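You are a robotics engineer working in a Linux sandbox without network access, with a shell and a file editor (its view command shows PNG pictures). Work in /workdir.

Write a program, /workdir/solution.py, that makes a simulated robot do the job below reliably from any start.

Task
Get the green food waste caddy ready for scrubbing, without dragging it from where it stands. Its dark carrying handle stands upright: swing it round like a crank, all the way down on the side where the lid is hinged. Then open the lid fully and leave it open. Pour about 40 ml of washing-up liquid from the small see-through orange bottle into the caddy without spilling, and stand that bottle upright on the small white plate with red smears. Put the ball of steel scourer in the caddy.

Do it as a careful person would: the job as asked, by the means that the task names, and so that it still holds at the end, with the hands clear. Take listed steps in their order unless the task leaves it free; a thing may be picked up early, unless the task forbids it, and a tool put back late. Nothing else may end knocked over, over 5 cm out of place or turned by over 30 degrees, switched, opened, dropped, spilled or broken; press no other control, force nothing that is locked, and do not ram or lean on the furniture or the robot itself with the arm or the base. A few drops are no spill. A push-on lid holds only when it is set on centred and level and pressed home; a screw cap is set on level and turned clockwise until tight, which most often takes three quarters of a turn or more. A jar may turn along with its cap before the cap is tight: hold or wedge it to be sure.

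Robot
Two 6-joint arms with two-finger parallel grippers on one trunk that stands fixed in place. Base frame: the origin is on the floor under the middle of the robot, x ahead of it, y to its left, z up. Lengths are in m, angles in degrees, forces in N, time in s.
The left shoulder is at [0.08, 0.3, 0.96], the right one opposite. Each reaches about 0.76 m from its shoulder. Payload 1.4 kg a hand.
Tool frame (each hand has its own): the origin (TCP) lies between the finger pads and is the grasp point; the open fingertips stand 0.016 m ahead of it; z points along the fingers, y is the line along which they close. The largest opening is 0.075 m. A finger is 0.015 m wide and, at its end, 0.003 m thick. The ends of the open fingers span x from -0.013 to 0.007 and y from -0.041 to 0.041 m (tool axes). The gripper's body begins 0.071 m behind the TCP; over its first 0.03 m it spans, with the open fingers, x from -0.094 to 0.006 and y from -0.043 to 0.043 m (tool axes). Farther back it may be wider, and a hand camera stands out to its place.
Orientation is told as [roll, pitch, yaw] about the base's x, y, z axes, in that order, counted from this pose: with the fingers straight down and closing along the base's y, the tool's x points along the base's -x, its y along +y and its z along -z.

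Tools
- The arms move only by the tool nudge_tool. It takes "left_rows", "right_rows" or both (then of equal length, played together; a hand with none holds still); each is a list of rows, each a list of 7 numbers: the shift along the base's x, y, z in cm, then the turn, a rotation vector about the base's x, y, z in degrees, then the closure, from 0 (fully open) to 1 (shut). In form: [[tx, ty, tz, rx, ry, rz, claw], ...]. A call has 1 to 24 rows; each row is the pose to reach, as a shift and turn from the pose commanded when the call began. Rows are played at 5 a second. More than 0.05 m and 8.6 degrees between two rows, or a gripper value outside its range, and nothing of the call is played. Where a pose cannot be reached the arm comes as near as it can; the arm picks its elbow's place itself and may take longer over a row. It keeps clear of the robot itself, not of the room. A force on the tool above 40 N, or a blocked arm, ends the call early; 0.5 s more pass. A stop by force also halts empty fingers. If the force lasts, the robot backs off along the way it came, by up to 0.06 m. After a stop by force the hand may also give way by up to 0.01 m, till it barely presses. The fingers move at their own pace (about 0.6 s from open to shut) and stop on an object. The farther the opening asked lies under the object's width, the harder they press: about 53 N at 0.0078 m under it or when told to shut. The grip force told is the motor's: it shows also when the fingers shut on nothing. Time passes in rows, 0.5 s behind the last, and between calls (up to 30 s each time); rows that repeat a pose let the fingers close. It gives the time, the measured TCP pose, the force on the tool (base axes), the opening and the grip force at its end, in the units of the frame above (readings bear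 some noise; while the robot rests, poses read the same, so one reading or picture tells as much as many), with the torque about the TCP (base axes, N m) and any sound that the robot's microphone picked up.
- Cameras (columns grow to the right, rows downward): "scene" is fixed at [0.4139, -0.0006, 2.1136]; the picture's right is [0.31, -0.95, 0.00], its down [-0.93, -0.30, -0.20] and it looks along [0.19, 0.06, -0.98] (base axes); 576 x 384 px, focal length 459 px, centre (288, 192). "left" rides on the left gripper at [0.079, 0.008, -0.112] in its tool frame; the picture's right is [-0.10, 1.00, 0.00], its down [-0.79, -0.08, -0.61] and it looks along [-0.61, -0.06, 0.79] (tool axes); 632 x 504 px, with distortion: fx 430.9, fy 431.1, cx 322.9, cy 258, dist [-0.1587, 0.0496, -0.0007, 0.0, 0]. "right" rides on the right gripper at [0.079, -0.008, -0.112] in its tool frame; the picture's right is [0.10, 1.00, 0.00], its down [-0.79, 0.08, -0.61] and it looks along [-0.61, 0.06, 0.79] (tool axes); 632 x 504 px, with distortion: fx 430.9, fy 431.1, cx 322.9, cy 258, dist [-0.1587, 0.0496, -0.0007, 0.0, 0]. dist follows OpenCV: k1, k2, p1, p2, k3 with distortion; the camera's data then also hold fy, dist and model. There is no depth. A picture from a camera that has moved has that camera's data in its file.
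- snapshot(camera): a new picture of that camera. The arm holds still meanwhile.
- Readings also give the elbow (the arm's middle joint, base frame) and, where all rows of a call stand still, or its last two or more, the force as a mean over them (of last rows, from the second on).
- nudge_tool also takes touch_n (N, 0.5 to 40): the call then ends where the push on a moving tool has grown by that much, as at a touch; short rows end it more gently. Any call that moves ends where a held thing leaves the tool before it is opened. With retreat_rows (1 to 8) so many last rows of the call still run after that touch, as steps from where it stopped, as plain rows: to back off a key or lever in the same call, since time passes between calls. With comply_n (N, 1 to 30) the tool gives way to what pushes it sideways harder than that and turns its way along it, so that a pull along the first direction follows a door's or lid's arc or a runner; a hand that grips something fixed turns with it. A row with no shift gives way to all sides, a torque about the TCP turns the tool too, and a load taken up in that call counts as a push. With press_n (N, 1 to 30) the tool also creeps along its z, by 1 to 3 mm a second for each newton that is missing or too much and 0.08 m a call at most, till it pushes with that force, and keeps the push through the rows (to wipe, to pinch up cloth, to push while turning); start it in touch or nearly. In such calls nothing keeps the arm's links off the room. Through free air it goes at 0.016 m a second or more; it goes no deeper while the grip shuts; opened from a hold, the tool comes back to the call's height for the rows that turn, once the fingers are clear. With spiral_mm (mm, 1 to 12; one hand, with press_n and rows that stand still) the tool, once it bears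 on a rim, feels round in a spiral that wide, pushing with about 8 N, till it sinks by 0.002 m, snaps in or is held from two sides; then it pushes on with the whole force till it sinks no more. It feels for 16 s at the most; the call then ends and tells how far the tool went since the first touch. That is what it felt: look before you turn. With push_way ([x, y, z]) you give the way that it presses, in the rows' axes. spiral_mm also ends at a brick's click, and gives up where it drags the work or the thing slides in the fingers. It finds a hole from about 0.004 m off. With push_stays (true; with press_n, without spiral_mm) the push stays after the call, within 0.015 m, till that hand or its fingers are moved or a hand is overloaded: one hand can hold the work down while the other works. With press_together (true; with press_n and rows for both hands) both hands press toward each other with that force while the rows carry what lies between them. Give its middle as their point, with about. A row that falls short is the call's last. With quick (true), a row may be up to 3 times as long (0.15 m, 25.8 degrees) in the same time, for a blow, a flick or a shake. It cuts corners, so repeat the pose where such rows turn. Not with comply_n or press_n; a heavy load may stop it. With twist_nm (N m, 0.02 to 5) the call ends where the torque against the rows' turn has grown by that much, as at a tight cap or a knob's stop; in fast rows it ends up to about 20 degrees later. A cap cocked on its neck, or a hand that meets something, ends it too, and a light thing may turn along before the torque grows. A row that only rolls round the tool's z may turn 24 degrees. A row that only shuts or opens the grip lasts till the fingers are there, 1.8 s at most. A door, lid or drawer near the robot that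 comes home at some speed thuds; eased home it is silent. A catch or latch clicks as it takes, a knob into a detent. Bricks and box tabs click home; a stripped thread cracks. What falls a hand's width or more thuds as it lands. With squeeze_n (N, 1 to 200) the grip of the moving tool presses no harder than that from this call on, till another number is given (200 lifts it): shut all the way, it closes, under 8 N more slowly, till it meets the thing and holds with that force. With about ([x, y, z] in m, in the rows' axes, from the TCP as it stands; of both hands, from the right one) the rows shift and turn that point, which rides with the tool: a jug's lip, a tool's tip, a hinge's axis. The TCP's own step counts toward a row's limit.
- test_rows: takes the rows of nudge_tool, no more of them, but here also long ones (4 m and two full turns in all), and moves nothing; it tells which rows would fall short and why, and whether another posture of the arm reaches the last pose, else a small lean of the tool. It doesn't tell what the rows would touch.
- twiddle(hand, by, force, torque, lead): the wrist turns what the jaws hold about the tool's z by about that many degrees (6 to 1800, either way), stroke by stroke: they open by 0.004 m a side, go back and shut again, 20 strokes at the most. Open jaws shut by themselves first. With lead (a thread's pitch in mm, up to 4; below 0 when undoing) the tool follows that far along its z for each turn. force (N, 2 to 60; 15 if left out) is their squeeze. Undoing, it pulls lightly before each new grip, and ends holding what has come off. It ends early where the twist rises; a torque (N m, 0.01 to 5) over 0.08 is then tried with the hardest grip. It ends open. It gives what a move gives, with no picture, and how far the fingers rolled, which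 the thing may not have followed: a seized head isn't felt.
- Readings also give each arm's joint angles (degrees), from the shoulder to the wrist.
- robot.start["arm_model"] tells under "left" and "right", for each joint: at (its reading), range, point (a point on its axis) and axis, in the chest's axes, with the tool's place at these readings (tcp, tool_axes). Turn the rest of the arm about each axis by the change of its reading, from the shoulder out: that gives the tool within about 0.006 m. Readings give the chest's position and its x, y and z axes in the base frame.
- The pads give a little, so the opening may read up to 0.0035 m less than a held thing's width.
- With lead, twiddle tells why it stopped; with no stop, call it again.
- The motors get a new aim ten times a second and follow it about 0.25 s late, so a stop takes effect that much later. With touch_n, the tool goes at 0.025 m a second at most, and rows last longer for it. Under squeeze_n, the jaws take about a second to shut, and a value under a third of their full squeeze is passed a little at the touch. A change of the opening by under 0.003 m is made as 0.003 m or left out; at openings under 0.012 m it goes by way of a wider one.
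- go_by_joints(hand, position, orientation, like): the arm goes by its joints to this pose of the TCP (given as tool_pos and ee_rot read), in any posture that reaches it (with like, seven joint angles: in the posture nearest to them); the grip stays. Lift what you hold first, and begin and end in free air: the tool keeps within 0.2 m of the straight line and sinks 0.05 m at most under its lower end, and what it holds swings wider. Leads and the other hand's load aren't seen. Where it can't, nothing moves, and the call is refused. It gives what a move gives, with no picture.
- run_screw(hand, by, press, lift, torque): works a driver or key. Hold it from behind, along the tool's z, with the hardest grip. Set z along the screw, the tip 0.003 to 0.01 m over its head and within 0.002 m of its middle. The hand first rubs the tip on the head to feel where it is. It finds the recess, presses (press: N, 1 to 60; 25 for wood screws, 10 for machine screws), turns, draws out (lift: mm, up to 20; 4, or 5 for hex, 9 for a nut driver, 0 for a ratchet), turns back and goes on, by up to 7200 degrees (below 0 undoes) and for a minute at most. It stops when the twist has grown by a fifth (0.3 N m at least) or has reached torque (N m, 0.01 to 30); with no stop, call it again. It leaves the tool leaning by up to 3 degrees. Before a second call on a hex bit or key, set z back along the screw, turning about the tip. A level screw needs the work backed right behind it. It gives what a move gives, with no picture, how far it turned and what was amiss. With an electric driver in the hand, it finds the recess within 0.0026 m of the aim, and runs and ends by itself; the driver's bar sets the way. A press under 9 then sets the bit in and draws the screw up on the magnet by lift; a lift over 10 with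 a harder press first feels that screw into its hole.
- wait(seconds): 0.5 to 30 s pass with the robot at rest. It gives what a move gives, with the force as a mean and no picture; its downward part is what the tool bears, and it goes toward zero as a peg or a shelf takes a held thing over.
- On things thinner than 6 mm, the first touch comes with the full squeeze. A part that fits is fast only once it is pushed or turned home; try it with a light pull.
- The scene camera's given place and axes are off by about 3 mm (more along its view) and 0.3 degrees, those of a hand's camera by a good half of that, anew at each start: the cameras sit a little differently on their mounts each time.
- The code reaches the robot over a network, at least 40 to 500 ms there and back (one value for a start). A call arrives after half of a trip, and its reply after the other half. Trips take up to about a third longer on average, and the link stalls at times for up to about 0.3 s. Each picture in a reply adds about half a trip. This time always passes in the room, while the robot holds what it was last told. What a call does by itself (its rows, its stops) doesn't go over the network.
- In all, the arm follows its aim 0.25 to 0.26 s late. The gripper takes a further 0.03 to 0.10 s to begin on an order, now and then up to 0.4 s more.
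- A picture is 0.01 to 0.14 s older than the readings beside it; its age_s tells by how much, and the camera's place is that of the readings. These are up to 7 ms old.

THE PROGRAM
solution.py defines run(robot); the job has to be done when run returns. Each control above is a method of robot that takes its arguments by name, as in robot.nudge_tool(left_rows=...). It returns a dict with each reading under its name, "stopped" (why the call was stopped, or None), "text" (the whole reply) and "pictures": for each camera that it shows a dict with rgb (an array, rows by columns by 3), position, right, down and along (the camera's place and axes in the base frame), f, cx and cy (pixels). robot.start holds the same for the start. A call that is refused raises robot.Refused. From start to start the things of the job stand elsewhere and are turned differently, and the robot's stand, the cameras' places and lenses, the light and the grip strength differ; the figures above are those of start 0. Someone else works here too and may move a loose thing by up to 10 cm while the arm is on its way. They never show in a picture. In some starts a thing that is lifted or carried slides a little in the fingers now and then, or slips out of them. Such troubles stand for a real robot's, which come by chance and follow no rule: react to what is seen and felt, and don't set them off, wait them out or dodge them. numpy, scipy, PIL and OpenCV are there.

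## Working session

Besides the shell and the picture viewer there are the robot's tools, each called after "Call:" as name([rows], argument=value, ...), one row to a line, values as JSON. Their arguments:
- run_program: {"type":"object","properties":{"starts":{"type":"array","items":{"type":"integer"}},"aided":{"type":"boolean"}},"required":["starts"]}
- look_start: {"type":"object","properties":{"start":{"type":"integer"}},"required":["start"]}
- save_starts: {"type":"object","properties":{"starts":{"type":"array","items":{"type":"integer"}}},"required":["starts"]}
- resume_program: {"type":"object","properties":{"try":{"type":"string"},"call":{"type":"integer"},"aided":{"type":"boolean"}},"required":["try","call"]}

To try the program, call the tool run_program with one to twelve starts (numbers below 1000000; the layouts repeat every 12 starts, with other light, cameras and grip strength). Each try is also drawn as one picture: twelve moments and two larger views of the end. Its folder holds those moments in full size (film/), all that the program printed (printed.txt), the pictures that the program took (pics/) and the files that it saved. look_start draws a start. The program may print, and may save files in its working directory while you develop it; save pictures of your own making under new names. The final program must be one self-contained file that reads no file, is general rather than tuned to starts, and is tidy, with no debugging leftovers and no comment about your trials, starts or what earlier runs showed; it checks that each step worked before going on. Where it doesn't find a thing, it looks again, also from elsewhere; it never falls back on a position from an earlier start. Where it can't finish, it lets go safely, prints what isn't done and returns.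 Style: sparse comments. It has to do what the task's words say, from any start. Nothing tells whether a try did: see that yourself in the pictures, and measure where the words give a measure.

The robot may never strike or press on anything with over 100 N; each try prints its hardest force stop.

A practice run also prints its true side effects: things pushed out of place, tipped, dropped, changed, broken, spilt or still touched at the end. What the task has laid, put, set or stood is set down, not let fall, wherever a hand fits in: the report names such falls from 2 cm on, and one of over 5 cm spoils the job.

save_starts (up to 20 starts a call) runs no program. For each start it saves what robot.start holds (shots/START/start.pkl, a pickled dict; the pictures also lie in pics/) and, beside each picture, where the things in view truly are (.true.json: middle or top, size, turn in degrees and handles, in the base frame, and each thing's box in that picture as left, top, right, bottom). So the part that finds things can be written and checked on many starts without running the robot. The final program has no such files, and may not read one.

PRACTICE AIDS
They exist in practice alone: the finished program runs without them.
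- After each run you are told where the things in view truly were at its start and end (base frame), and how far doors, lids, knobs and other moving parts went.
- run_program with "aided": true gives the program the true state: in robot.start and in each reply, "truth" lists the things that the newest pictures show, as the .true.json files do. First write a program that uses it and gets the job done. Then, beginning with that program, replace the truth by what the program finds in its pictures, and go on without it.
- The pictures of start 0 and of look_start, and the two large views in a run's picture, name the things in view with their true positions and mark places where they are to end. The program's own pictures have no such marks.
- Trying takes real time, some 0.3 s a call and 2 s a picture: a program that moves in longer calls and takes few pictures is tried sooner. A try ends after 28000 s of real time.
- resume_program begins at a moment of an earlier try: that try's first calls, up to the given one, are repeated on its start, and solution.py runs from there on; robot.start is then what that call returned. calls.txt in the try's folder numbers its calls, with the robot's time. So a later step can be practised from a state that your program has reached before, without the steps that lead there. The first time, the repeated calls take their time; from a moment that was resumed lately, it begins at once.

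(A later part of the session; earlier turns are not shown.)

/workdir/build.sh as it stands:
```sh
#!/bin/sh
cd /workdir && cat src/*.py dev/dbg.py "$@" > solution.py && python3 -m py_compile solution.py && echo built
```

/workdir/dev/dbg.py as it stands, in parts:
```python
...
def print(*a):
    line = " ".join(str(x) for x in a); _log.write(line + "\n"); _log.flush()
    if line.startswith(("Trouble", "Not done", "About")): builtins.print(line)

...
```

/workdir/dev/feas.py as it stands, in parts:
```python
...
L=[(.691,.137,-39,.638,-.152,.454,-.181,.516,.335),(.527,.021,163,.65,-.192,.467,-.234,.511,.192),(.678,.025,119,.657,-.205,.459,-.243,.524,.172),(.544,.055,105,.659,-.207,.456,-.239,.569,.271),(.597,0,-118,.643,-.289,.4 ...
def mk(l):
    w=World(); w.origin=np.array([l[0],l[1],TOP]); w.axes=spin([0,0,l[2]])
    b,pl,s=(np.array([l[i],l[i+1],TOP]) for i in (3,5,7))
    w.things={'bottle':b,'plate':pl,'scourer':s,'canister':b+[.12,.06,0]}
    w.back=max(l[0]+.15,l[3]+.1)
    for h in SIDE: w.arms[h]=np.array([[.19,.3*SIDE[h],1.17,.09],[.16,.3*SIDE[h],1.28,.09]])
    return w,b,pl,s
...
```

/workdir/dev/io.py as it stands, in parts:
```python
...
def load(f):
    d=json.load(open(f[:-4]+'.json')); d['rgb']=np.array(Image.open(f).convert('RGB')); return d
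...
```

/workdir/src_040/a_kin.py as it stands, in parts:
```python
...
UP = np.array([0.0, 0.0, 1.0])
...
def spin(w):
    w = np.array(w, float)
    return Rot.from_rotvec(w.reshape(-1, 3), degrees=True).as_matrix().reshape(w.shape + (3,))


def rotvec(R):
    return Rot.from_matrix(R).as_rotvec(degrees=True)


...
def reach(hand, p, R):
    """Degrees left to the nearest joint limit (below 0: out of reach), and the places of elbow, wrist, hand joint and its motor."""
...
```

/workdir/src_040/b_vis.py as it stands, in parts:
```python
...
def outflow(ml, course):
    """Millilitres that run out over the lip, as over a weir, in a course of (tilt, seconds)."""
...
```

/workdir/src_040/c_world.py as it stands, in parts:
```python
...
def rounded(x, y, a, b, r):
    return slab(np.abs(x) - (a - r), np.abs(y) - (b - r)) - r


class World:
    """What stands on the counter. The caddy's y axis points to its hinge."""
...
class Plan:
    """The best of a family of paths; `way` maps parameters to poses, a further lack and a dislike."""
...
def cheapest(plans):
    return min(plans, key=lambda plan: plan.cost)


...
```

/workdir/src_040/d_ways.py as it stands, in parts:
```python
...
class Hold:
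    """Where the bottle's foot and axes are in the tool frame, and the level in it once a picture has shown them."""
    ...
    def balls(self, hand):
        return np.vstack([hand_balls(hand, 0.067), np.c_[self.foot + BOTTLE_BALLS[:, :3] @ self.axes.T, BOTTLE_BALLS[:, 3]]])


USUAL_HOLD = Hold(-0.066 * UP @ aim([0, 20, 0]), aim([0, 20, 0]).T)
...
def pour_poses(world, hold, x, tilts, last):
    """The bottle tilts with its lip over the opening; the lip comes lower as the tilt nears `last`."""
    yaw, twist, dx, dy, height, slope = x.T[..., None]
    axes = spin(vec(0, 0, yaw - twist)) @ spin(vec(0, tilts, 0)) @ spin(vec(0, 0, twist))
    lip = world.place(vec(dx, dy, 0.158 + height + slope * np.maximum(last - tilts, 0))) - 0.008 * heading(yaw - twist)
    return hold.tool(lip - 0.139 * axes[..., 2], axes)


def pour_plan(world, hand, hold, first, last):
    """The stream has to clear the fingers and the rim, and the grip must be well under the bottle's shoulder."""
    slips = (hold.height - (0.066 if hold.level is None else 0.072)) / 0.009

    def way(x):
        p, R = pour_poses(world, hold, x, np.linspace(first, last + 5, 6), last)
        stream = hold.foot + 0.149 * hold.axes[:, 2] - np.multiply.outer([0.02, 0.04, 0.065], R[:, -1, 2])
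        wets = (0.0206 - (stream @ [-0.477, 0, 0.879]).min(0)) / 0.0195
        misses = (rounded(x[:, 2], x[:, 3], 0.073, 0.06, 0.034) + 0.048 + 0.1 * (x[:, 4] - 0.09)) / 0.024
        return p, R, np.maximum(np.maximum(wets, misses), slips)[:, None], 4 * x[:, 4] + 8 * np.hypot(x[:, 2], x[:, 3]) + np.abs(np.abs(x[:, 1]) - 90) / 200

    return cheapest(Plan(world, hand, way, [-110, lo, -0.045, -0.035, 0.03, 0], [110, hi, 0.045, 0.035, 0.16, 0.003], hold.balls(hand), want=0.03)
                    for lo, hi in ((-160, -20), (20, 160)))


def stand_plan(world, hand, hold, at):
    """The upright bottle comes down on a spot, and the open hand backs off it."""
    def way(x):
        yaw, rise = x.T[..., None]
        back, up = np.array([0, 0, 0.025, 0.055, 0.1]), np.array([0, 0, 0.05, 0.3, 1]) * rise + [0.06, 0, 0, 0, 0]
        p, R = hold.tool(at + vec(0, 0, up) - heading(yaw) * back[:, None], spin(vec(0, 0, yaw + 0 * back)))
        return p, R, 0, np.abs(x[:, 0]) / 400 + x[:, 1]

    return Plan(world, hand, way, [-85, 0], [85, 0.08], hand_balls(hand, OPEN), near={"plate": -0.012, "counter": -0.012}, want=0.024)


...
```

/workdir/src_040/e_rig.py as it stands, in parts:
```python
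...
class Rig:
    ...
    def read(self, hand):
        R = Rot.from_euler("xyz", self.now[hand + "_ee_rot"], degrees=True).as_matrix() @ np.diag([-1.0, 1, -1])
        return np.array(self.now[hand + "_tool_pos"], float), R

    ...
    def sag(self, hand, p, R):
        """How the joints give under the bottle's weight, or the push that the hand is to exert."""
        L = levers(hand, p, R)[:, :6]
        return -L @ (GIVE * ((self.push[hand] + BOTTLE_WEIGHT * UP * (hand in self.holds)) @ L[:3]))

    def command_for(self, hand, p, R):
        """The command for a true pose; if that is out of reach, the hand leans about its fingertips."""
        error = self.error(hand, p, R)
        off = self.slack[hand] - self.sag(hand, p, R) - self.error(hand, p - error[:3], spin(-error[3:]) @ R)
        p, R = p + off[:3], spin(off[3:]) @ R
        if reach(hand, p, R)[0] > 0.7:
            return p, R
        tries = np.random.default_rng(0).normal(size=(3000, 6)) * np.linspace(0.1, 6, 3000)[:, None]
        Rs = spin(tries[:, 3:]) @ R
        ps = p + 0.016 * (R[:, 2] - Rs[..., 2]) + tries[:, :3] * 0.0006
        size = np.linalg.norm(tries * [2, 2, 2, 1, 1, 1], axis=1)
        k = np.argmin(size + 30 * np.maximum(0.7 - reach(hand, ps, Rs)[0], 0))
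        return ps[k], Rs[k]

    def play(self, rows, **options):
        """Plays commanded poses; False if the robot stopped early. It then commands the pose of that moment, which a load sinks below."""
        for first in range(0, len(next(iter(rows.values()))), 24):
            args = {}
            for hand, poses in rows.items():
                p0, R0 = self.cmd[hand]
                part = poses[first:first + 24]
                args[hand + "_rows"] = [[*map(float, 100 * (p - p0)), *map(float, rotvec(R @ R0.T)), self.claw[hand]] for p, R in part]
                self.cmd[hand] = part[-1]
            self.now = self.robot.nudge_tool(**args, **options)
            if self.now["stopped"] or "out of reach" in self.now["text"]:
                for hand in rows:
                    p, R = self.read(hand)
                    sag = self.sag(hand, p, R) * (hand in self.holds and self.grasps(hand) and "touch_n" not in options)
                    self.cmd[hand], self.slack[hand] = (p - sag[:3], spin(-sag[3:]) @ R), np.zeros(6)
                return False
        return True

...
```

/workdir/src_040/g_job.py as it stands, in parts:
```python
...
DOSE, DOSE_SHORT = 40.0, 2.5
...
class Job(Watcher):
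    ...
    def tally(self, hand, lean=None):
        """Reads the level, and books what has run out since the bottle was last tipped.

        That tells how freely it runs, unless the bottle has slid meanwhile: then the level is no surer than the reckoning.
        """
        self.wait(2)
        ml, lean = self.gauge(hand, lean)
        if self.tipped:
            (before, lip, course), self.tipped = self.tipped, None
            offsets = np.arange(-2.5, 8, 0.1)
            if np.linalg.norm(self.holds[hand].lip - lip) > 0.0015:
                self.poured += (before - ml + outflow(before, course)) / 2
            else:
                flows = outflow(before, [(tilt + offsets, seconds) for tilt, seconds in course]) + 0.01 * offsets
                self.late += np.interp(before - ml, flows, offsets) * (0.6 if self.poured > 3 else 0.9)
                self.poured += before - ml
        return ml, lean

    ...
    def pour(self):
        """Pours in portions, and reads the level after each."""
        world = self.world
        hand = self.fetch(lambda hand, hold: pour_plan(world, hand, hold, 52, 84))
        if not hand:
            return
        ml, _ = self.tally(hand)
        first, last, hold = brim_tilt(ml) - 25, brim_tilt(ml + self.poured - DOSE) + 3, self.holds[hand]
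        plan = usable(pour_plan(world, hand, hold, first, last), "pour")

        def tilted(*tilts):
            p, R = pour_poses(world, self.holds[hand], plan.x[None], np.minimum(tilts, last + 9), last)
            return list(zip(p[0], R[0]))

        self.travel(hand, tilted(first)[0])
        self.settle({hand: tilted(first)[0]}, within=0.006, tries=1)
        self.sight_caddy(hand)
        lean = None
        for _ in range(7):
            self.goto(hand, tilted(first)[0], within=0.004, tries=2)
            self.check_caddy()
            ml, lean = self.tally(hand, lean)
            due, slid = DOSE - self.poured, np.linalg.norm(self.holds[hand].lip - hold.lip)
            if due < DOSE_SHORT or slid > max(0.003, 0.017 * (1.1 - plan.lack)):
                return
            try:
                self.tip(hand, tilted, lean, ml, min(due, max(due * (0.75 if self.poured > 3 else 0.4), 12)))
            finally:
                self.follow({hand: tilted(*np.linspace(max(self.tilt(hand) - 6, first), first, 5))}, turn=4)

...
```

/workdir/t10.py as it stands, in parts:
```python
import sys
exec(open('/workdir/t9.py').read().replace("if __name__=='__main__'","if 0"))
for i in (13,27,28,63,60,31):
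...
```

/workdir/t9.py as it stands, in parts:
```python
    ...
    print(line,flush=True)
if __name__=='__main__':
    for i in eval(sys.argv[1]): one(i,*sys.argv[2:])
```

```bash
cd /workdir; python3 - <<'E'
p='src/d_ways.py'; s=open(p).read()
def rep(a,b):
    global s
    assert a in s, a
    s=s.replace(a,b)
a=s.index('def pour_plan'); b=s.index('def stand_plan')
s=s[:a]+'''def pour_plan(world, hand, hold, first, last, given=None):
    """The stream has to clear the fingers and the rim, and the grip must be well under the bottle's shoulder.

    The laden arm needs reach to spare. With `given` parameters, only that one path is judged.
    """
    slips = (hold.height - (0.066 if hold.level is None else 0.072)) / 0.009

    def way(x):
        p, R = pour_poses(world, hold, x, np.linspace(first, last + 5, 6), last)
        stream = hold.foot + 0.149 * hold.axes[:, 2] - np.multiply.outer([0.02, 0.04, 0.065], R[:, -1, 2])
        wets = (0.0206 - (stream @ [-0.477, 0, 0.879]).min(0)) / 0.0195
        misses = (rounded(x[:, 2], x[:, 3], 0.073, 0.06, 0.034) + 0.048 + 0.1 * (x[:, 4] - 0.09)) / 0.024
        strained = np.clip(22 - reach(hand, p + 0.03 * UP, R)[0].min(1), 0, 22) / 50
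        dislike = 4 * x[:, 4] + 8 * np.hypot(x[:, 2], x[:, 3]) + np.abs(np.abs(x[:, 1]) - 90) / 200 + strained
        return p, R, np.maximum(np.maximum(wets, misses), slips)[:, None], dislike

    sides = [([-110, lo, -0.045, -0.035, 0.03, 0], [110, hi, 0.045, 0.035, 0.16, 0.003]) for lo, hi in ((-160, -20), (20, 160))]
    return cheapest(Plan(world, hand, way, lo, hi, hold.balls(hand), want=0.03) for lo, hi in (sides if given is None else [(given, given)]))


'''+s[b:]
open(p,'w').write(s)
E
cat > t11.py <<'E'
import sys
exec(open('/workdir/t9.py').read().replace("if __name__=='__main__'","if 0"))
old={}; exec(open('/workdir/src_040/d_ways.py').read(),globals(),old)
for i in range(12):
    w,b,pl,s=mk(L[i]); w.handle,w.lid=94.,108.; del w.things['bottle']; h='left' if i in (0,2) else 'right'
    hold=Hold(USUAL_HOLD.foot,USUAL_HOLD.axes,.07)
    for f in (old['pour_plan'],pour_plan):
        p=f(w,h,hold,50,84); print(i,round(float(p.lack),2),p.x,'room %.0f %.0f'%(reach(h,p.p,p.R)[0].min(),reach(h,p.p+.03*UP,p.R)[0].min()),end=' | ')
    print(round(float(pour_plan(w,h,hold,50,84,p.x).lack),2))
E
python3 t11.py
```

```text
0 0.21 [ -5.936 -77.664  -0.009  -0.012   0.079   0.001] room 8 -4 | 0 0.44 [-11.06  -89.667  -0.015  -0.018   0.085   0.001] room 29 20 | 0.44
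1 0.15 [-18.673  73.859   0.001  -0.001   0.079   0.001] room 9 -3 | 1 0.26 [-3.533 80.286  0.01  -0.004  0.106  0.001] room 23 23 | 0.26
2 0.39 [-38.761  87.717   0.023   0.001   0.084   0.001] room 7 -4 | 2 0.41 [-31.951  89.064   0.035   0.001   0.085   0.001] room 20 9 | 0.41
3 0.36 [ 87.744 -86.103  -0.017   0.002   0.083   0.001] room 9 -3 | 3 0.45 [ 72.301 -89.703  -0.036  -0.004   0.086   0.001] room 29 22 | 0.45
4 0.05 [19.626 67.703  0.011 -0.008  0.076  0.002] room 10 -3 | 4 0.32 [23.934 83.825  0.003 -0.011  0.088  0.001] room 29 22 | 0.32
5 0.03 [-9.084 66.123  0.003 -0.003  0.075  0.002] room 11 -3 | 5 0.2 [-1.13  76.719 -0.     0.001  0.082  0.001] room 23 21 | 0.2
6 0.2 [17.243 76.755 -0.007 -0.01   0.081  0.001] room 9 -3 | 6 0.41 [18.392 89.106 -0.015 -0.019  0.086  0.001] room 29 22 | 0.41
7 0.39 [ 46.123 -87.869  -0.033  -0.003   0.085   0.001] room 7 -4 | 7 0.4 [ 47.753 -88.196  -0.03    0.004   0.086   0.001] room 7 -3 | 0.4
8 0.06 [ 47.842 -68.673  -0.004   0.      0.078   0.001] room 10 -3 | 8 0.32 [ 39.181 -83.497  -0.003   0.      0.085   0.001] room 30 22 | 0.32
9 0.07 [-25.755  69.214   0.002  -0.003   0.094   0.001] room 10 -4 | 9 0.29 [-20.196  81.825   0.001   0.      0.083   0.001] room 20 20 | 0.29
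10 0.29 [-9.651 81.988 -0.     0.001  0.099  0.001] room 8 -4 | 10 0.42 [ 3.305 89.429  0.013  0.001  0.089  0.001] room 28 23 | 0.42
11 0.01 [ 29.521 -65.181   0.      0.      0.075   0.002] room 19 5 | 11 0.13 [ 43.073 -72.778  -0.     -0.      0.075   0.002] room 34 22 | 0.13
```

```bash
cd /workdir; python3 - <<'E'
def rep(a,b):
    global s
    assert a in s, a
    s=s.replace(a,b)
p='src/e_rig.py'; s=open(p).read()
a=s.index('    def command_for'); b=s.index('    def play')
s=s[:a]+'''    def command_for(self, hand, p, R):
        """The command for a true pose; if that is out of reach, the hand leans about its fingertips, or swivels a bottle about its lip."""
        error = self.error(hand, p, R)
        off = self.slack[hand] - self.sag(hand, p, R) - self.error(hand, p - error[:3], spin(-error[3:]) @ R)
        p, R = p + off[:3], spin(off[3:]) @ R
        if reach(hand, p, R)[0] > 0.7:
            return p, R
        point, steps = (self.holds[hand].lip, [0.0015] * 3 + [0.2, 0.2, 1]) if hand in self.holds else (0.016 * UP, [0.0003] * 3 + [1] * 3)
        tries = np.random.default_rng(0).normal(size=(3000, 6)) * np.linspace(0.1, 8, 3000)[:, None]
        Rs = spin(tries[:, 3:] * steps[3:]) @ R
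        ps = p + (R - Rs) @ point + tries[:, :3] * steps[:3]
        k = np.argmin(np.linalg.norm(tries, axis=1) + 30 * np.maximum(0.7 - reach(hand, ps, Rs)[0], 0))
        return ps[k], Rs[k]

'''+s[b:]
open(p,'w').write(s)
p='src/g_job.py'; s=open(p).read()
rep('''                self.late += np.interp(before - ml, flows, offsets) * (0.6 if self.poured > 3 else 0.9)
''','''                trust = min(outflow(before, course) / 25, 0.6) if self.poured > 3 else 0.9
                self.late += trust * np.interp(before - ml, flows, offsets)
''')
rep('''            due, slid = DOSE - self.poured, np.linalg.norm(self.holds[hand].lip - hold.lip)
            if due < DOSE_SHORT or slid > max(0.003, 0.017 * (1.1 - plan.lack)):
                return
''','''            due, slid = DOSE - self.poured, np.linalg.norm(self.holds[hand].lip - hold.lip) > 0.003
            if due < DOSE_SHORT or slid and pour_plan(world, hand, self.holds[hand], first, last, plan.x).cost > plan.cost + 0.25:
                return
''')
open(p,'w').write(s)
E
cat > t7.py <<'E'
__name__ = 'x'
exec(open('/workdir/dev/sv.py').read())
np.set_printoptions(precision=3)
st = pickle.load(open('runs/040_start96/states.pkl', 'rb'))
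d, w, h0 = pickle.loads(st[160]); W = World(); W.__dict__.update(w); h1=pickle.loads(st[183])[2]
H0,H1=Hold(*h0['left']),Hold(*h1['left'])
p=pour_plan(W,'left',H0,50,82); print(p.x,p.lack,p.cost)
q=pour_plan(W,'left',H1,50,82,p.x); print(q.lack,q.cost,reach('left',q.p,q.R)[0])
q=pour_plan(W,'left',H1,50,82); print(q.x,q.lack,q.cost,reach('left',q.p,q.R)[0])
class Rb: start=None
j=Job.__new__(Job); j.__dict__.update(pickle.loads(st[193])[0]); j.holds={'left':H1}
for dz in (0,.01,.02,.03,.04):
    P,R=q.p[0]+[.03,0,dz],q.R[0]
    r0=reach; c=j.command_for('left',P,R); reach=lambda *a:(9,)+r0(*a)[1:]; c0=j.command_for('left',P,R); reach=r0
    print(reach('left',*c0)[0].round(1),reach('left',*c)[0].round(1),1e3*(c[0]+c[1]@H1.lip-c0[0]-c0[1]@H1.lip),rotvec(c[1]@c0[1].T))
E
python3 t7.py
```

```text
[-11.098 -84.831  -0.026  -0.023   0.081   0.001] 0.5088269135123424 1.2889907790484016
1.03034756267392 2.936008207629743 [18.176 23.494 29.079 34.815 40.404 31.85 ]
[  6.875 -66.92   -0.039  -0.029   0.072   0.001] 0.721073243946183 2.21500191793742 [ 5.046  8.589 12.745 17.5   22.828 27.199]
-30.8 -6.8 [-10.387   7.971 -15.359] [-1.815 -4.713  1.442]
-34.7 -10.6 [-10.387   7.971 -15.359] [-1.815 -4.713  1.442]
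-38.8 -14.5 [-10.387   7.971 -15.359] [-1.815 -4.713  1.442]
-42.9 -18.5 [-10.387   7.971 -15.359] [-1.815 -4.713  1.442]
-47.0 -22.6 [-10.387   7.971 -15.359] [-1.815 -4.713  1.442]
```

```bash
cd /workdir && ./build.sh && wc -l src/*.py solution.py && python -c "import ast;ast.parse(open('solution.py').read())" && ls runs | tail -5
```

```text
built
   103 src/a_kin.py
   445 src/b_vis.py
   151 src/c_world.py
   295 src/d_ways.py
   203 src/e_rig.py
   169 src/f_eye.py
   353 src/g_job.py
  1842 solution.py
  3561 total
040_start96
040_start97
040_start98
040_start99
041_start96
```

```bash
cd /workdir && diff -r src_040 src
```

```text
diff -r src_040/d_ways.py src/d_ways.py
163,164c163,167
< def pour_plan(world, hand, hold, first, last):
<     """The stream has to clear the fingers and the rim, and the grip must be well under the bottle's shoulder."""
---
> def pour_plan(world, hand, hold, first, last, given=None):
>     """The stream has to clear the fingers and the rim, and the grip must be well under the bottle's shoulder.
> 
>     The laden arm needs reach to spare. With `given` parameters, only that one path is judged.
>     """
172c175,177
<         return p, R, np.maximum(np.maximum(wets, misses), slips)[:, None], 4 * x[:, 4] + 8 * np.hypot(x[:, 2], x[:, 3]) + np.abs(np.abs(x[:, 1]) - 90) / 200
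---
>         strained = np.clip(22 - reach(hand, p + 0.03 * UP, R)[0].min(1), 0, 22) / 50
>         dislike = 4 * x[:, 4] + 8 * np.hypot(x[:, 2], x[:, 3]) + np.abs(np.abs(x[:, 1]) - 90) / 200 + strained
>         return p, R, np.maximum(np.maximum(wets, misses), slips)[:, None], dislike
174,175c179,180
<     return cheapest(Plan(world, hand, way, [-110, lo, -0.045, -0.035, 0.03, 0], [110, hi, 0.045, 0.035, 0.16, 0.003], hold.balls(hand), want=0.03)
<                     for lo, hi in ((-160, -20), (20, 160)))
---
>     sides = [([-110, lo, -0.045, -0.035, 0.03, 0], [110, hi, 0.045, 0.035, 0.16, 0.003]) for lo, hi in ((-160, -20), (20, 160))]
>     return cheapest(Plan(world, hand, way, lo, hi, hold.balls(hand), want=0.03) for lo, hi in (sides if given is None else [(given, given)]))
diff -r src_040/e_rig.py src/e_rig.py
90c90
<         """The command for a true pose; if that is out of reach, the hand leans about its fingertips."""
---
>         """The command for a true pose; if that is out of reach, the hand leans about its fingertips, or swivels a bottle about its lip."""
96,100c96,100
<         tries = np.random.default_rng(0).normal(size=(3000, 6)) * np.linspace(0.1, 6, 3000)[:, None]
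<         Rs = spin(tries[:, 3:]) @ R
<         ps = p + 0.016 * (R[:, 2] - Rs[..., 2]) + tries[:, :3] * 0.0006
<         size = np.linalg.norm(tries * [2, 2, 2, 1, 1, 1], axis=1)
<         k = np.argmin(size + 30 * np.maximum(0.7 - reach(hand, ps, Rs)[0], 0))
---
>         point, steps = (self.holds[hand].lip, [0.0015] * 3 + [0.2, 0.2, 1]) if hand in self.holds else (0.016 * UP, [0.0003] * 3 + [1] * 3)
>         tries = np.random.default_rng(0).normal(size=(3000, 6)) * np.linspace(0.1, 8, 3000)[:, None]
>         Rs = spin(tries[:, 3:] * steps[3:]) @ R
>         ps = p + (R - Rs) @ point + tries[:, :3] * steps[:3]
>         k = np.argmin(np.linalg.norm(tries, axis=1) + 30 * np.maximum(0.7 - reach(hand, ps, Rs)[0], 0))
diff -r src_040/g_job.py src/g_job.py
183c183,184
<                 self.late += np.interp(before - ml, flows, offsets) * (0.6 if self.poured > 3 else 0.9)
---
>                 trust = min(outflow(before, course) / 25, 0.6) if self.poured > 3 else 0.9
>                 self.late += trust * np.interp(before - ml, flows, offsets)
227,228c228,229
<             due, slid = DOSE - self.poured, np.linalg.norm(self.holds[hand].lip - hold.lip)
<             if due < DOSE_SHORT or slid > max(0.003, 0.017 * (1.1 - plan.lack)):
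---
>             due, slid = DOSE - self.poured, np.linalg.norm(self.holds[hand].lip - hold.lip) > 0.003
>             if due < DOSE_SHORT or slid and pour_plan(world, hand, self.holds[hand], first, last, plan.x).cost > plan.cost + 0.25:
```

Call:
run_program(starts=[108,109,110,111,112,113,114,115,116,117,118,119])

```text
start 108: the program ran to its end; ended at 378 s after 225 calls; force stops 0; side effects: none; picture: runs/042_start108/film.png
truly, at the start (base frame, m): food waste caddy handle middle [0.691, 0.137, 1.105], turned to 0.0 degrees (shut -94.0, open 94.0); food waste caddy lid middle [0.69, 0.136, 1.065], turned to -0.0 degrees (shut 0.0, open 108.0); washing-up liquid bottle middle [0.638, -0.152, 0.969], turned 17.0 degrees; side plate middle [0.454, -0.181, 0.91], turned 5.0 degrees; steel scourer middle [0.516, 0.335, 0.912], turned 87.0 degrees; right pan cupboard door middle [0.402, 0.116, 0.51], turned to 0.0 degrees (shut 0.0, open 108.0); crumpled paper towel middle [0.751, -0.267, 0.918], its own corners [[0.705, -0.213, 0.9], [0.807, -0.304, 0.892], [0.825, -0.269, 0.9], [0.715, -0.204, 0.902]], 55% lying open
truly, at the end (base frame, m): food waste caddy handle middle [0.736, 0.192, 1.025], turned to -94.0 degrees (shut -94.0, open 94.0); food waste caddy lid middle [0.751, 0.21, 1.126], turned to 108.0 degrees (shut 0.0, open 108.0); washing-up liquid bottle middle [0.453, -0.181, 0.976], turned -40.0 degrees; food waste caddy middle [0.685, 0.137, 0.979], turned -42.0 degrees; side plate middle [0.454, -0.181, 0.91], turned 5.0 degrees; steel scourer middle [0.688, 0.141, 0.916], turned 134.0 degrees
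truly, parts that move: food waste caddy handle turns from -94 (shut) to 94 (open) degrees: 0 at the start, -94 to 0 on the way, -94 at the end; food waste caddy lid turns from 0 (shut) to 108 (open) degrees: -0 at the start, -0 to 108 on the way, 108 at the end; right pan cupboard door turns from 0 (shut) to 108 (open) degrees: 0 at the start, 0 to 0 on the way, 0 at the end; soap pump slides from 0 (shut) to 9 (open) mm: -0 at the start, -0 to -0 on the way, -0 at the end
Trouble: the lid did not come along
About 40 ml poured.

start 109: the program ran to its end; ended at 275 s after 169 calls; force stops 0; side effects: none; picture: runs/042_start109/film.png
truly, at the start (base frame, m): food waste caddy handle middle [0.526, 0.021, 1.105], turned to 0.0 degrees (shut -94.0, open 94.0); food waste caddy lid middle [0.527, 0.022, 1.065], turned to -0.0 degrees (shut 0.0, open 108.0); washing-up liquid bottle middle [0.65, -0.192, 0.969], turned -81.0 degrees; food waste caddy middle [0.527, 0.021, 0.979], turned 163.0 degrees; side plate middle [0.467, -0.234, 0.91], turned 4.0 degrees; steel scourer middle [0.511, 0.192, 0.912], turned -163.0 degrees; left pan cupboard door middle [0.402, 0.484, 0.51], turned to 0.0 degrees (shut 0.0, open 108.0); crumpled paper towel middle [0.751, -0.317, 0.918], its own corners [[0.705, -0.263, 0.9], [0.807, -0.354, 0.892], [0.825, -0.319, 0.9], [0.715, -0.254, 0.902]], 55% lying open
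truly, at the end (base frame, m): food waste caddy handle middle [0.504, -0.05, 1.025], turned to -94.0 degrees (shut -94.0, open 94.0); food waste caddy lid middle [0.498, -0.072, 1.126], turned to 108.0 degrees (shut 0.0, open 108.0); washing-up liquid bottle middle [0.46, -0.233, 0.976], turned -132.0 degrees; food waste caddy middle [0.527, 0.022, 0.979], turned 163.0 degrees; side plate middle [0.467, -0.234, 0.91], turned 4.0 degrees; steel scourer middle [0.539, 0.016, 0.916], turned -176.0 degrees
truly, parts that move: food waste caddy handle turns from -94 (shut) to 94 (open) degrees: 0 at the start, -94 to 0 on the way, -94 at the end; food waste caddy lid turns from 0 (shut) to 108 (open) degrees: -0 at the start, -0 to 108 on the way, 108 at the end; left pan cupboard door turns from 0 (shut) to 108 (open) degrees: 0 at the start, 0 to 0 on the way, 0 at the end; soap pump slides from 0 (shut) to 9 (open) mm: -0 at the start, -0 to -0 on the way, -0 at the end
About 40 ml poured.

start 110: the program ran to its end; ended at 331 s after 212 calls; force stops 0; side effects: none; picture: runs/042_start110/film.png
truly, at the start (base frame, m): food waste caddy handle middle [0.678, 0.026, 1.105], turned to 0.0 degrees (shut -94.0, open 94.0); food waste caddy lid middle [0.679, 0.026, 1.065], turned to -0.0 degrees (shut 0.0, open 108.0); washing-up liquid bottle middle [0.657, -0.205, 0.969], turned -58.0 degrees; side plate middle [0.459, -0.243, 0.91], turned 15.0 degrees; steel scourer middle [0.524, 0.172, 0.912], turned -121.0 degrees; left pan cupboard door middle [0.402, 0.484, 0.51], turned to 0.0 degrees (shut 0.0, open 108.0)
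truly, at the end (base frame, m): food waste caddy handle middle [0.613, -0.014, 1.025], turned to -94.0 degrees (shut -94.0, open 94.0); food waste caddy lid middle [0.593, -0.024, 1.126], turned to 108.0 degrees (shut 0.0, open 108.0); washing-up liquid bottle middle [0.454, -0.239, 0.976], turned -145.0 degrees; food waste caddy middle [0.68, 0.019, 0.979], turned 116.0 degrees; side plate middle [0.459, -0.243, 0.91], turned 14.0 degrees; steel scourer middle [0.713, 0.003, 0.916], turned 87.0 degrees
truly, parts that move: food waste caddy handle turns from -94 (shut) to 94 (open) degrees: 0 at the start, -94 to 0 on the way, -94 at the end; food waste caddy lid turns from 0 (shut) to 108 (open) degrees: -0 at the start, -0 to 108 on the way, 108 at the end; left pan cupboard door turns from 0 (shut) to 108 (open) degrees: 0 at the start, 0 to 0 on the way, 0 at the end; soap pump slides from 0 (shut) to 9 (open) mm: -0 at the start, -0 to -0 on the way, -0 at the end
About 40 ml poured.

start 111: the program ran to its end; ended at 279 s after 163 calls; force stops 0; side effects: none; picture: runs/042_start111/film.png
truly, at the start (base frame, m): food waste caddy handle middle [0.544, 0.056, 1.105], turned to 0.0 degrees (shut -94.0, open 94.0); food waste caddy lid middle [0.545, 0.055, 1.065], turned to -0.0 degrees (shut 0.0, open 108.0); washing-up liquid bottle middle [0.659, -0.207, 0.969], turned 159.0 degrees; food waste caddy middle [0.544, 0.055, 0.979], turned 105.0 degrees; side plate middle [0.457, -0.24, 0.91], turned 166.0 degrees; steel scourer middle [0.569, 0.271, 0.912], turned -96.0 degrees; left pan cupboard door middle [0.402, 0.484, 0.51], turned to 0.0 degrees (shut 0.0, open 108.0)
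truly, at the end (base frame, m): food waste caddy handle middle [0.471, 0.036, 1.025], turned to -94.0 degrees (shut -94.0, open 94.0); food waste caddy lid middle [0.449, 0.03, 1.126], turned to 108.0 degrees (shut 0.0, open 108.0); washing-up liquid bottle middle [0.461, -0.239, 0.976], turned 108.0 degrees; food waste caddy middle [0.544, 0.054, 0.979], turned 104.0 degrees; side plate middle [0.457, -0.24, 0.91], turned 166.0 degrees; steel scourer middle [0.528, 0.036, 0.916], turned -74.0 degrees
truly, parts that move: food waste caddy handle turns from -94 (shut) to 94 (open) degrees: 0 at the start, -94 to 0 on the way, -94 at the end; food waste caddy lid turns from 0 (shut) to 108 (open) degrees: -0 at the start, -0 to 108 on the way, 108 at the end; left pan cupboard door turns from 0 (shut) to 108 (open) degrees: 0 at the start, 0 to 0 on the way, 0 at the end; soap pump slides from 0 (shut) to 9 (open) mm: -0 at the start, -0 to -0 on the way, -0 at the end; hot tap turns from 0 (shut) to 90 (open) degrees: 0 at the start, 0 to 0 on the way, 0 at the end
About 40 ml poured.

start 112: the program ran to its end; ended at 263 s after 155 calls; force stops 0; side effects: none; picture: runs/042_start112/film.png
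truly, at the start (base frame, m): food waste caddy handle middle [0.597, -0.001, 1.105], turned to 0.0 degrees (shut -94.0, open 94.0); food waste caddy lid middle [0.596, 0.001, 1.065], turned to -0.0 degrees (shut 0.0, open 108.0); washing-up liquid bottle middle [0.643, -0.289, 0.969], turned -4.0 degrees; food waste caddy middle [0.597, 0.0, 0.979], turned -118.0 degrees; side plate middle [0.448, -0.252, 0.91], turned 177.0 degrees; steel scourer middle [0.501, 0.257, 0.912], turned 18.0 degrees; left pan cupboard door middle [0.402, 0.484, 0.51], turned to 0.0 degrees (shut 0.0, open 108.0)
truly, at the end (base frame, m): food waste caddy handle middle [0.662, -0.036, 1.025], turned to -94.0 degrees (shut -94.0, open 94.0); food waste caddy lid middle [0.682, -0.046, 1.126], turned to 108.0 degrees (shut 0.0, open 108.0); washing-up liquid bottle middle [0.454, -0.246, 0.976], turned -22.0 degrees; food waste caddy middle [0.596, 0.0, 0.979], turned -118.0 degrees; side plate middle [0.448, -0.252, 0.91], turned 177.0 degrees; steel scourer middle [0.578, -0.019, 0.916], turned 75.0 degrees
truly, parts that move: food waste caddy handle turns from -94 (shut) to 94 (open) degrees: 0 at the start, -94 to 0 on the way, -94 at the end; food waste caddy lid turns from 0 (shut) to 108 (open) degrees: -0 at the start, -0 to 108 on the way, 108 at the end; left pan cupboard door turns from 0 (shut) to 108 (open) degrees: 0 at the start, 0 to 0 on the way, 0 at the end; soap pump slides from 0 (shut) to 9 (open) mm: -0 at the start, -0 to -0 on the way, -0 at the end
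About 39 ml poured.

start 113: the program ran to its end; ended at 219 s after 167 calls; force stops 0; side effects: none; picture: runs/042_start113/film.png
truly, at the start (base frame, m): food waste caddy handle middle [0.515, 0.024, 1.105], turned to 0.0 degrees (shut -94.0, open 94.0); food waste caddy lid middle [0.516, 0.025, 1.065], turned to -0.0 degrees (shut 0.0, open 108.0); washing-up liquid bottle middle [0.588, -0.332, 0.969], turned 103.0 degrees; food waste caddy middle [0.516, 0.024, 0.979], turned 177.0 degrees; side plate middle [0.43, -0.3, 0.91], turned -90.0 degrees; steel scourer middle [0.395, 0.235, 0.912], turned 93.0 degrees
truly, at the end (base frame, m): food waste caddy handle middle [0.511, -0.049, 1.025], turned to -94.0 degrees (shut -94.0, open 94.0); food waste caddy lid middle [0.51, -0.072, 1.126], turned to 108.0 degrees (shut 0.0, open 108.0); washing-up liquid bottle middle [0.439, -0.297, 0.976], turned 70.0 degrees; food waste caddy middle [0.516, 0.025, 0.979], turned 177.0 degrees; side plate middle [0.43, -0.3, 0.91], turned -90.0 degrees; steel scourer middle [0.513, 0.022, 0.916], turned 58.0 degrees
truly, parts that move: food waste caddy handle turns from -94 (shut) to 94 (open) degrees: 0 at the start, -94 to 0 on the way, -94 at the end; food waste caddy lid turns from 0 (shut) to 108 (open) degrees: -0 at the start, -0 to 108 on the way, 108 at the end; soap pump slides from 0 (shut) to 9 (open) mm: -0 at the start, -0 to -0 on the way, -0 at the end
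About 40 ml poured.

start 114: the program ran to its end; ended at 357 s after 234 calls; force stops 0; side effects: none; picture: runs/042_start114/film.png
truly, at the start (base frame, m): food waste caddy handle middle [0.634, -0.008, 1.105], turned to 0.0 degrees (shut -94.0, open 94.0); food waste caddy lid middle [0.633, -0.009, 1.065], turned to -0.0 degrees (shut 0.0, open 108.0); washing-up liquid bottle middle [0.814, -0.249, 0.969], turned 101.0 degrees; food waste caddy middle [0.634, -0.008, 0.979], turned -54.0 degrees; side plate middle [0.597, -0.284, 0.91], turned -103.0 degrees; steel scourer middle [0.584, 0.192, 0.912], turned 19.0 degrees; left pan cupboard door middle [0.552, 0.434, 0.51], turned to 0.0 degrees (shut 0.0, open 108.0)
truly, at the end (base frame, m): food waste caddy handle middle [0.69, 0.033, 1.025], turned to -94.0 degrees (shut -94.0, open 94.0); food waste caddy lid middle [0.707, 0.049, 1.126], turned to 108.0 degrees (shut 0.0, open 108.0); washing-up liquid bottle middle [0.597, -0.285, 0.976], turned 102.0 degrees; food waste caddy middle [0.633, -0.016, 0.979], turned -48.0 degrees; side plate middle [0.597, -0.284, 0.91], turned -103.0 degrees; steel scourer middle [0.619, 0.002, 0.916], turned -47.0 degrees
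truly, parts that move: food waste caddy handle turns from -94 (shut) to 94 (open) degrees: 0 at the start, -94 to 0 on the way, -94 at the end; food waste caddy lid turns from 0 (shut) to 108 (open) degrees: -0 at the start, -0 to 108 on the way, 108 at the end; left pan cupboard door turns from 0 (shut) to 108 (open) degrees: 0 at the start, 0 to 0 on the way, 0 at the end; soap pump slides from 0 (shut) to 9 (open) mm: -0 at the start, -0 to -0 on the way, -0 at the end; right pan cupboard door turns from 0 (shut) to 108 (open) degrees: 0 at the start, 0 to 0 on the way, 0 at the end
Trouble: the lid did not come along
About 40 ml poured.

start 115: the program ran to its end; ended at 217 s after 153 calls; force stops 0; side effects: none; picture: runs/042_start115/film.png
truly, at the start (base frame, m): food waste caddy handle middle [0.629, 0.091, 1.105], turned to 0.0 degrees (shut -94.0, open 94.0); food waste caddy lid middle [0.63, 0.09, 1.065], turned to -0.0 degrees (shut 0.0, open 108.0); washing-up liquid bottle middle [0.603, -0.241, 0.969], turned -4.0 degrees; food waste caddy middle [0.629, 0.09, 0.979], turned 72.0 degrees; side plate middle [0.418, -0.187, 0.91], turned 166.0 degrees; steel scourer middle [0.544, 0.264, 0.912], turned 82.0 degrees
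truly, at the end (base frame, m): food waste caddy handle middle [0.564, 0.122, 1.025], turned to -94.0 degrees (shut -94.0, open 94.0); food waste caddy lid middle [0.543, 0.131, 1.126], turned to 108.0 degrees (shut 0.0, open 108.0); washing-up liquid bottle middle [0.421, -0.18, 0.976], turned -25.0 degrees; food waste caddy middle [0.631, 0.09, 0.979], turned 65.0 degrees; side plate middle [0.418, -0.187, 0.91], turned 166.0 degrees; steel scourer middle [0.644, 0.093, 0.916], turned -70.0 degrees
truly, parts that move: food waste caddy handle turns from -94 (shut) to 94 (open) degrees: 0 at the start, -94 to 0 on the way, -94 at the end; food waste caddy lid turns from 0 (shut) to 108 (open) degrees: -0 at the start, -0 to 108 on the way, 108 at the end; soap pump slides from 0 (shut) to 9 (open) mm: -0 at the start, -0 to -0 on the way, -0 at the end; hot tap turns from 0 (shut) to 90 (open) degrees: 0 at the start, 0 to 0 on the way, 0 at the end
About 39 ml poured.

start 116: the program ran to its end; ended at 221 s after 163 calls; force stops 0; side effects: none; picture: runs/042_start116/film.png
truly, at the start (base frame, m): food waste caddy handle middle [0.561, 0.049, 1.105], turned to 0.0 degrees (shut -94.0, open 94.0); food waste caddy lid middle [0.561, 0.048, 1.065], turned to -0.0 degrees (shut 0.0, open 108.0); washing-up liquid bottle middle [0.737, -0.237, 0.969], turned 89.0 degrees; food waste caddy middle [0.56, 0.049, 0.979], turned 29.0 degrees; side plate middle [0.539, -0.237, 0.91], turned -3.0 degrees; steel scourer middle [0.486, 0.272, 0.912], turned 178.0 degrees; carafe middle [0.628, 0.215, 0.644], turned -90.0 degrees; left pan cupboard door middle [0.502, 0.484, 0.51], turned to 0.0 degrees (shut 0.0, open 108.0)
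truly, at the end (base frame, m): food waste caddy handle middle [0.525, 0.114, 1.025], turned to -94.0 degrees (shut -94.0, open 94.0); food waste caddy lid middle [0.513, 0.134, 1.126], turned to 108.0 degrees (shut 0.0, open 108.0); washing-up liquid bottle middle [0.549, -0.235, 0.976], turned 87.0 degrees; food waste caddy middle [0.56, 0.048, 0.979], turned 29.0 degrees; side plate middle [0.539, -0.237, 0.91], turned -3.0 degrees; steel scourer middle [0.537, 0.044, 0.916], turned -162.0 degrees
truly, parts that move: food waste caddy handle turns from -94 (shut) to 94 (open) degrees: 0 at the start, -94 to 0 on the way, -94 at the end; food waste caddy lid turns from 0 (shut) to 108 (open) degrees: -0 at the start, -0 to 108 on the way, 108 at the end; left pan cupboard door turns from 0 (shut) to 108 (open) degrees: 0 at the start, 0 to 0 on the way, 0 at the end; soap pump slides from 0 (shut) to 9 (open) mm: -0 at the start, -0 to -0 on the way, -0 at the end
About 42 ml poured.

start 117: the program ran to its end; ended at 274 s after 169 calls; force stops 0; side effects: none; picture: runs/042_start117/film.png
truly, at the start (base frame, m): food waste caddy handle middle [0.506, -0.014, 1.105], turned to 0.0 degrees (shut -94.0, open 94.0); food waste caddy lid middle [0.508, -0.013, 1.065], turned to -0.0 degrees (shut 0.0, open 108.0); washing-up liquid bottle middle [0.661, -0.263, 0.969], turned 88.0 degrees; food waste caddy middle [0.507, -0.014, 0.979], turned 155.0 degrees; side plate middle [0.489, -0.278, 0.91], turned -173.0 degrees; steel scourer middle [0.539, 0.193, 0.912], turned -52.0 degrees; left pan cupboard door middle [0.402, 0.434, 0.51], turned to 0.0 degrees (shut 0.0, open 108.0); crumpled paper towel middle [0.751, -0.367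, 0.918], its own corners [[0.705, -0.313, 0.9], [0.807, -0.404, 0.892], [0.825, -0.369, 0.9], [0.715, -0.304, 0.902]], 55% lying open
truly, at the end (base frame, m): food waste caddy handle middle [0.475, -0.08, 1.025], turned to -94.0 degrees (shut -94.0, open 94.0); food waste caddy lid middle [0.466, -0.101, 1.126], turned to 108.0 degrees (shut 0.0, open 108.0); washing-up liquid bottle middle [0.498, -0.274, 0.976], turned 50.0 degrees; food waste caddy middle [0.507, -0.012, 0.979], turned 156.0 degrees; side plate middle [0.489, -0.278, 0.91], turned -173.0 degrees; steel scourer middle [0.533, -0.014, 0.916], turned 153.0 degrees
truly, parts that move: food waste caddy handle turns from -94 (shut) to 94 (open) degrees: 0 at the start, -94 to 0 on the way, -94 at the end; food waste caddy lid turns from 0 (shut) to 108 (open) degrees: -0 at the start, -0 to 108 on the way, 108 at the end; left pan cupboard door turns from 0 (shut) to 108 (open) degrees: 0 at the start, 0 to 0 on the way, 0 at the end; soap pump slides from 0 (shut) to 9 (open) mm: -0 at the start, -0 to -0 on the way, -0 at the end; hot tap turns from 0 (shut) to 90 (open) degrees: 0 at the start, 0 to 0 on the way, 0 at the end
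About 40 ml poured.

start 118: the program ran to its end; ended at 265 s after 165 calls; force stops 0; side effects: none; picture: runs/042_start118/film.png
truly, at the start (base frame, m): food waste caddy handle middle [0.504, 0.094, 1.105], turned to 0.0 degrees (shut -94.0, open 94.0); food waste caddy lid middle [0.505, 0.095, 1.065], turned to -0.0 degrees (shut 0.0, open 108.0); washing-up liquid bottle middle [0.599, -0.195, 0.969], turned 159.0 degrees; food waste caddy middle [0.505, 0.094, 0.979], turned 163.0 degrees; side plate middle [0.43, -0.2, 0.91], turned -90.0 degrees; steel scourer middle [0.48, 0.323, 0.912], turned 57.0 degrees
truly, at the end (base frame, m): food waste caddy handle middle [0.483, 0.023, 1.025], turned to -94.0 degrees (shut -94.0, open 94.0); food waste caddy lid middle [0.477, 0.001, 1.126], turned to 108.0 degrees (shut 0.0, open 108.0); washing-up liquid bottle middle [0.432, -0.198, 0.976], turned 111.0 degrees; food waste caddy middle [0.503, 0.095, 0.979], turned 165.0 degrees; side plate middle [0.43, -0.2, 0.91], turned -90.0 degrees; steel scourer middle [0.519, 0.097, 0.916], turned 142.0 degrees
truly, parts that move: food waste caddy handle turns from -94 (shut) to 94 (open) degrees: 0 at the start, -94 to 0 on the way, -94 at the end; food waste caddy lid turns from 0 (shut) to 108 (open) degrees: -0 at the start, -0 to 108 on the way, 108 at the end; soap pump slides from 0 (shut) to 9 (open) mm: -0 at the start, -0 to -0 on the way, -0 at the end
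About 39 ml poured.

start 119: the program ran to its end; ended at 238 s after 161 calls; force stops 0; side effects: none; picture: runs/042_start119/film.png
truly, at the start (base frame, m): food waste caddy handle middle [0.513, 0.016, 1.105], turned to 0.0 degrees (shut -94.0, open 94.0); food waste caddy lid middle [0.512, 0.015, 1.065], turned to -0.0 degrees (shut 0.0, open 108.0); washing-up liquid bottle middle [0.587, -0.231, 0.969], turned -161.0 degrees; food waste caddy middle [0.512, 0.016, 0.979], turned -6.0 degrees; side plate middle [0.419, -0.277, 0.91], turned 176.0 degrees; steel scourer middle [0.492, 0.201, 0.912], turned 137.0 degrees
truly, at the end (base frame, m): food waste caddy handle middle [0.52, 0.09, 1.025], turned to -94.0 degrees (shut -94.0, open 94.0); food waste caddy lid middle [0.522, 0.112, 1.126], turned to 108.0 degrees (shut 0.0, open 108.0); washing-up liquid bottle middle [0.418, -0.279, 0.976], turned -127.0 degrees; food waste caddy middle [0.512, 0.015, 0.979], turned -6.0 degrees; side plate middle [0.419, -0.277, 0.91], turned 176.0 degrees; steel scourer middle [0.545, -0.004, 0.916], turned -111.0 degrees
truly, parts that move: food waste caddy handle turns from -94 (shut) to 94 (open) degrees: 0 at the start, -94 to 0 on the way, -94 at the end; food waste caddy lid turns from 0 (shut) to 108 (open) degrees: -0 at the start, -0 to 108 on the way, 108 at the end; soap pump slides from 0 (shut) to 9 (open) mm: -0 at the start, -0 to -0 on the way, -0 at the end
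About 38 ml poured.
```

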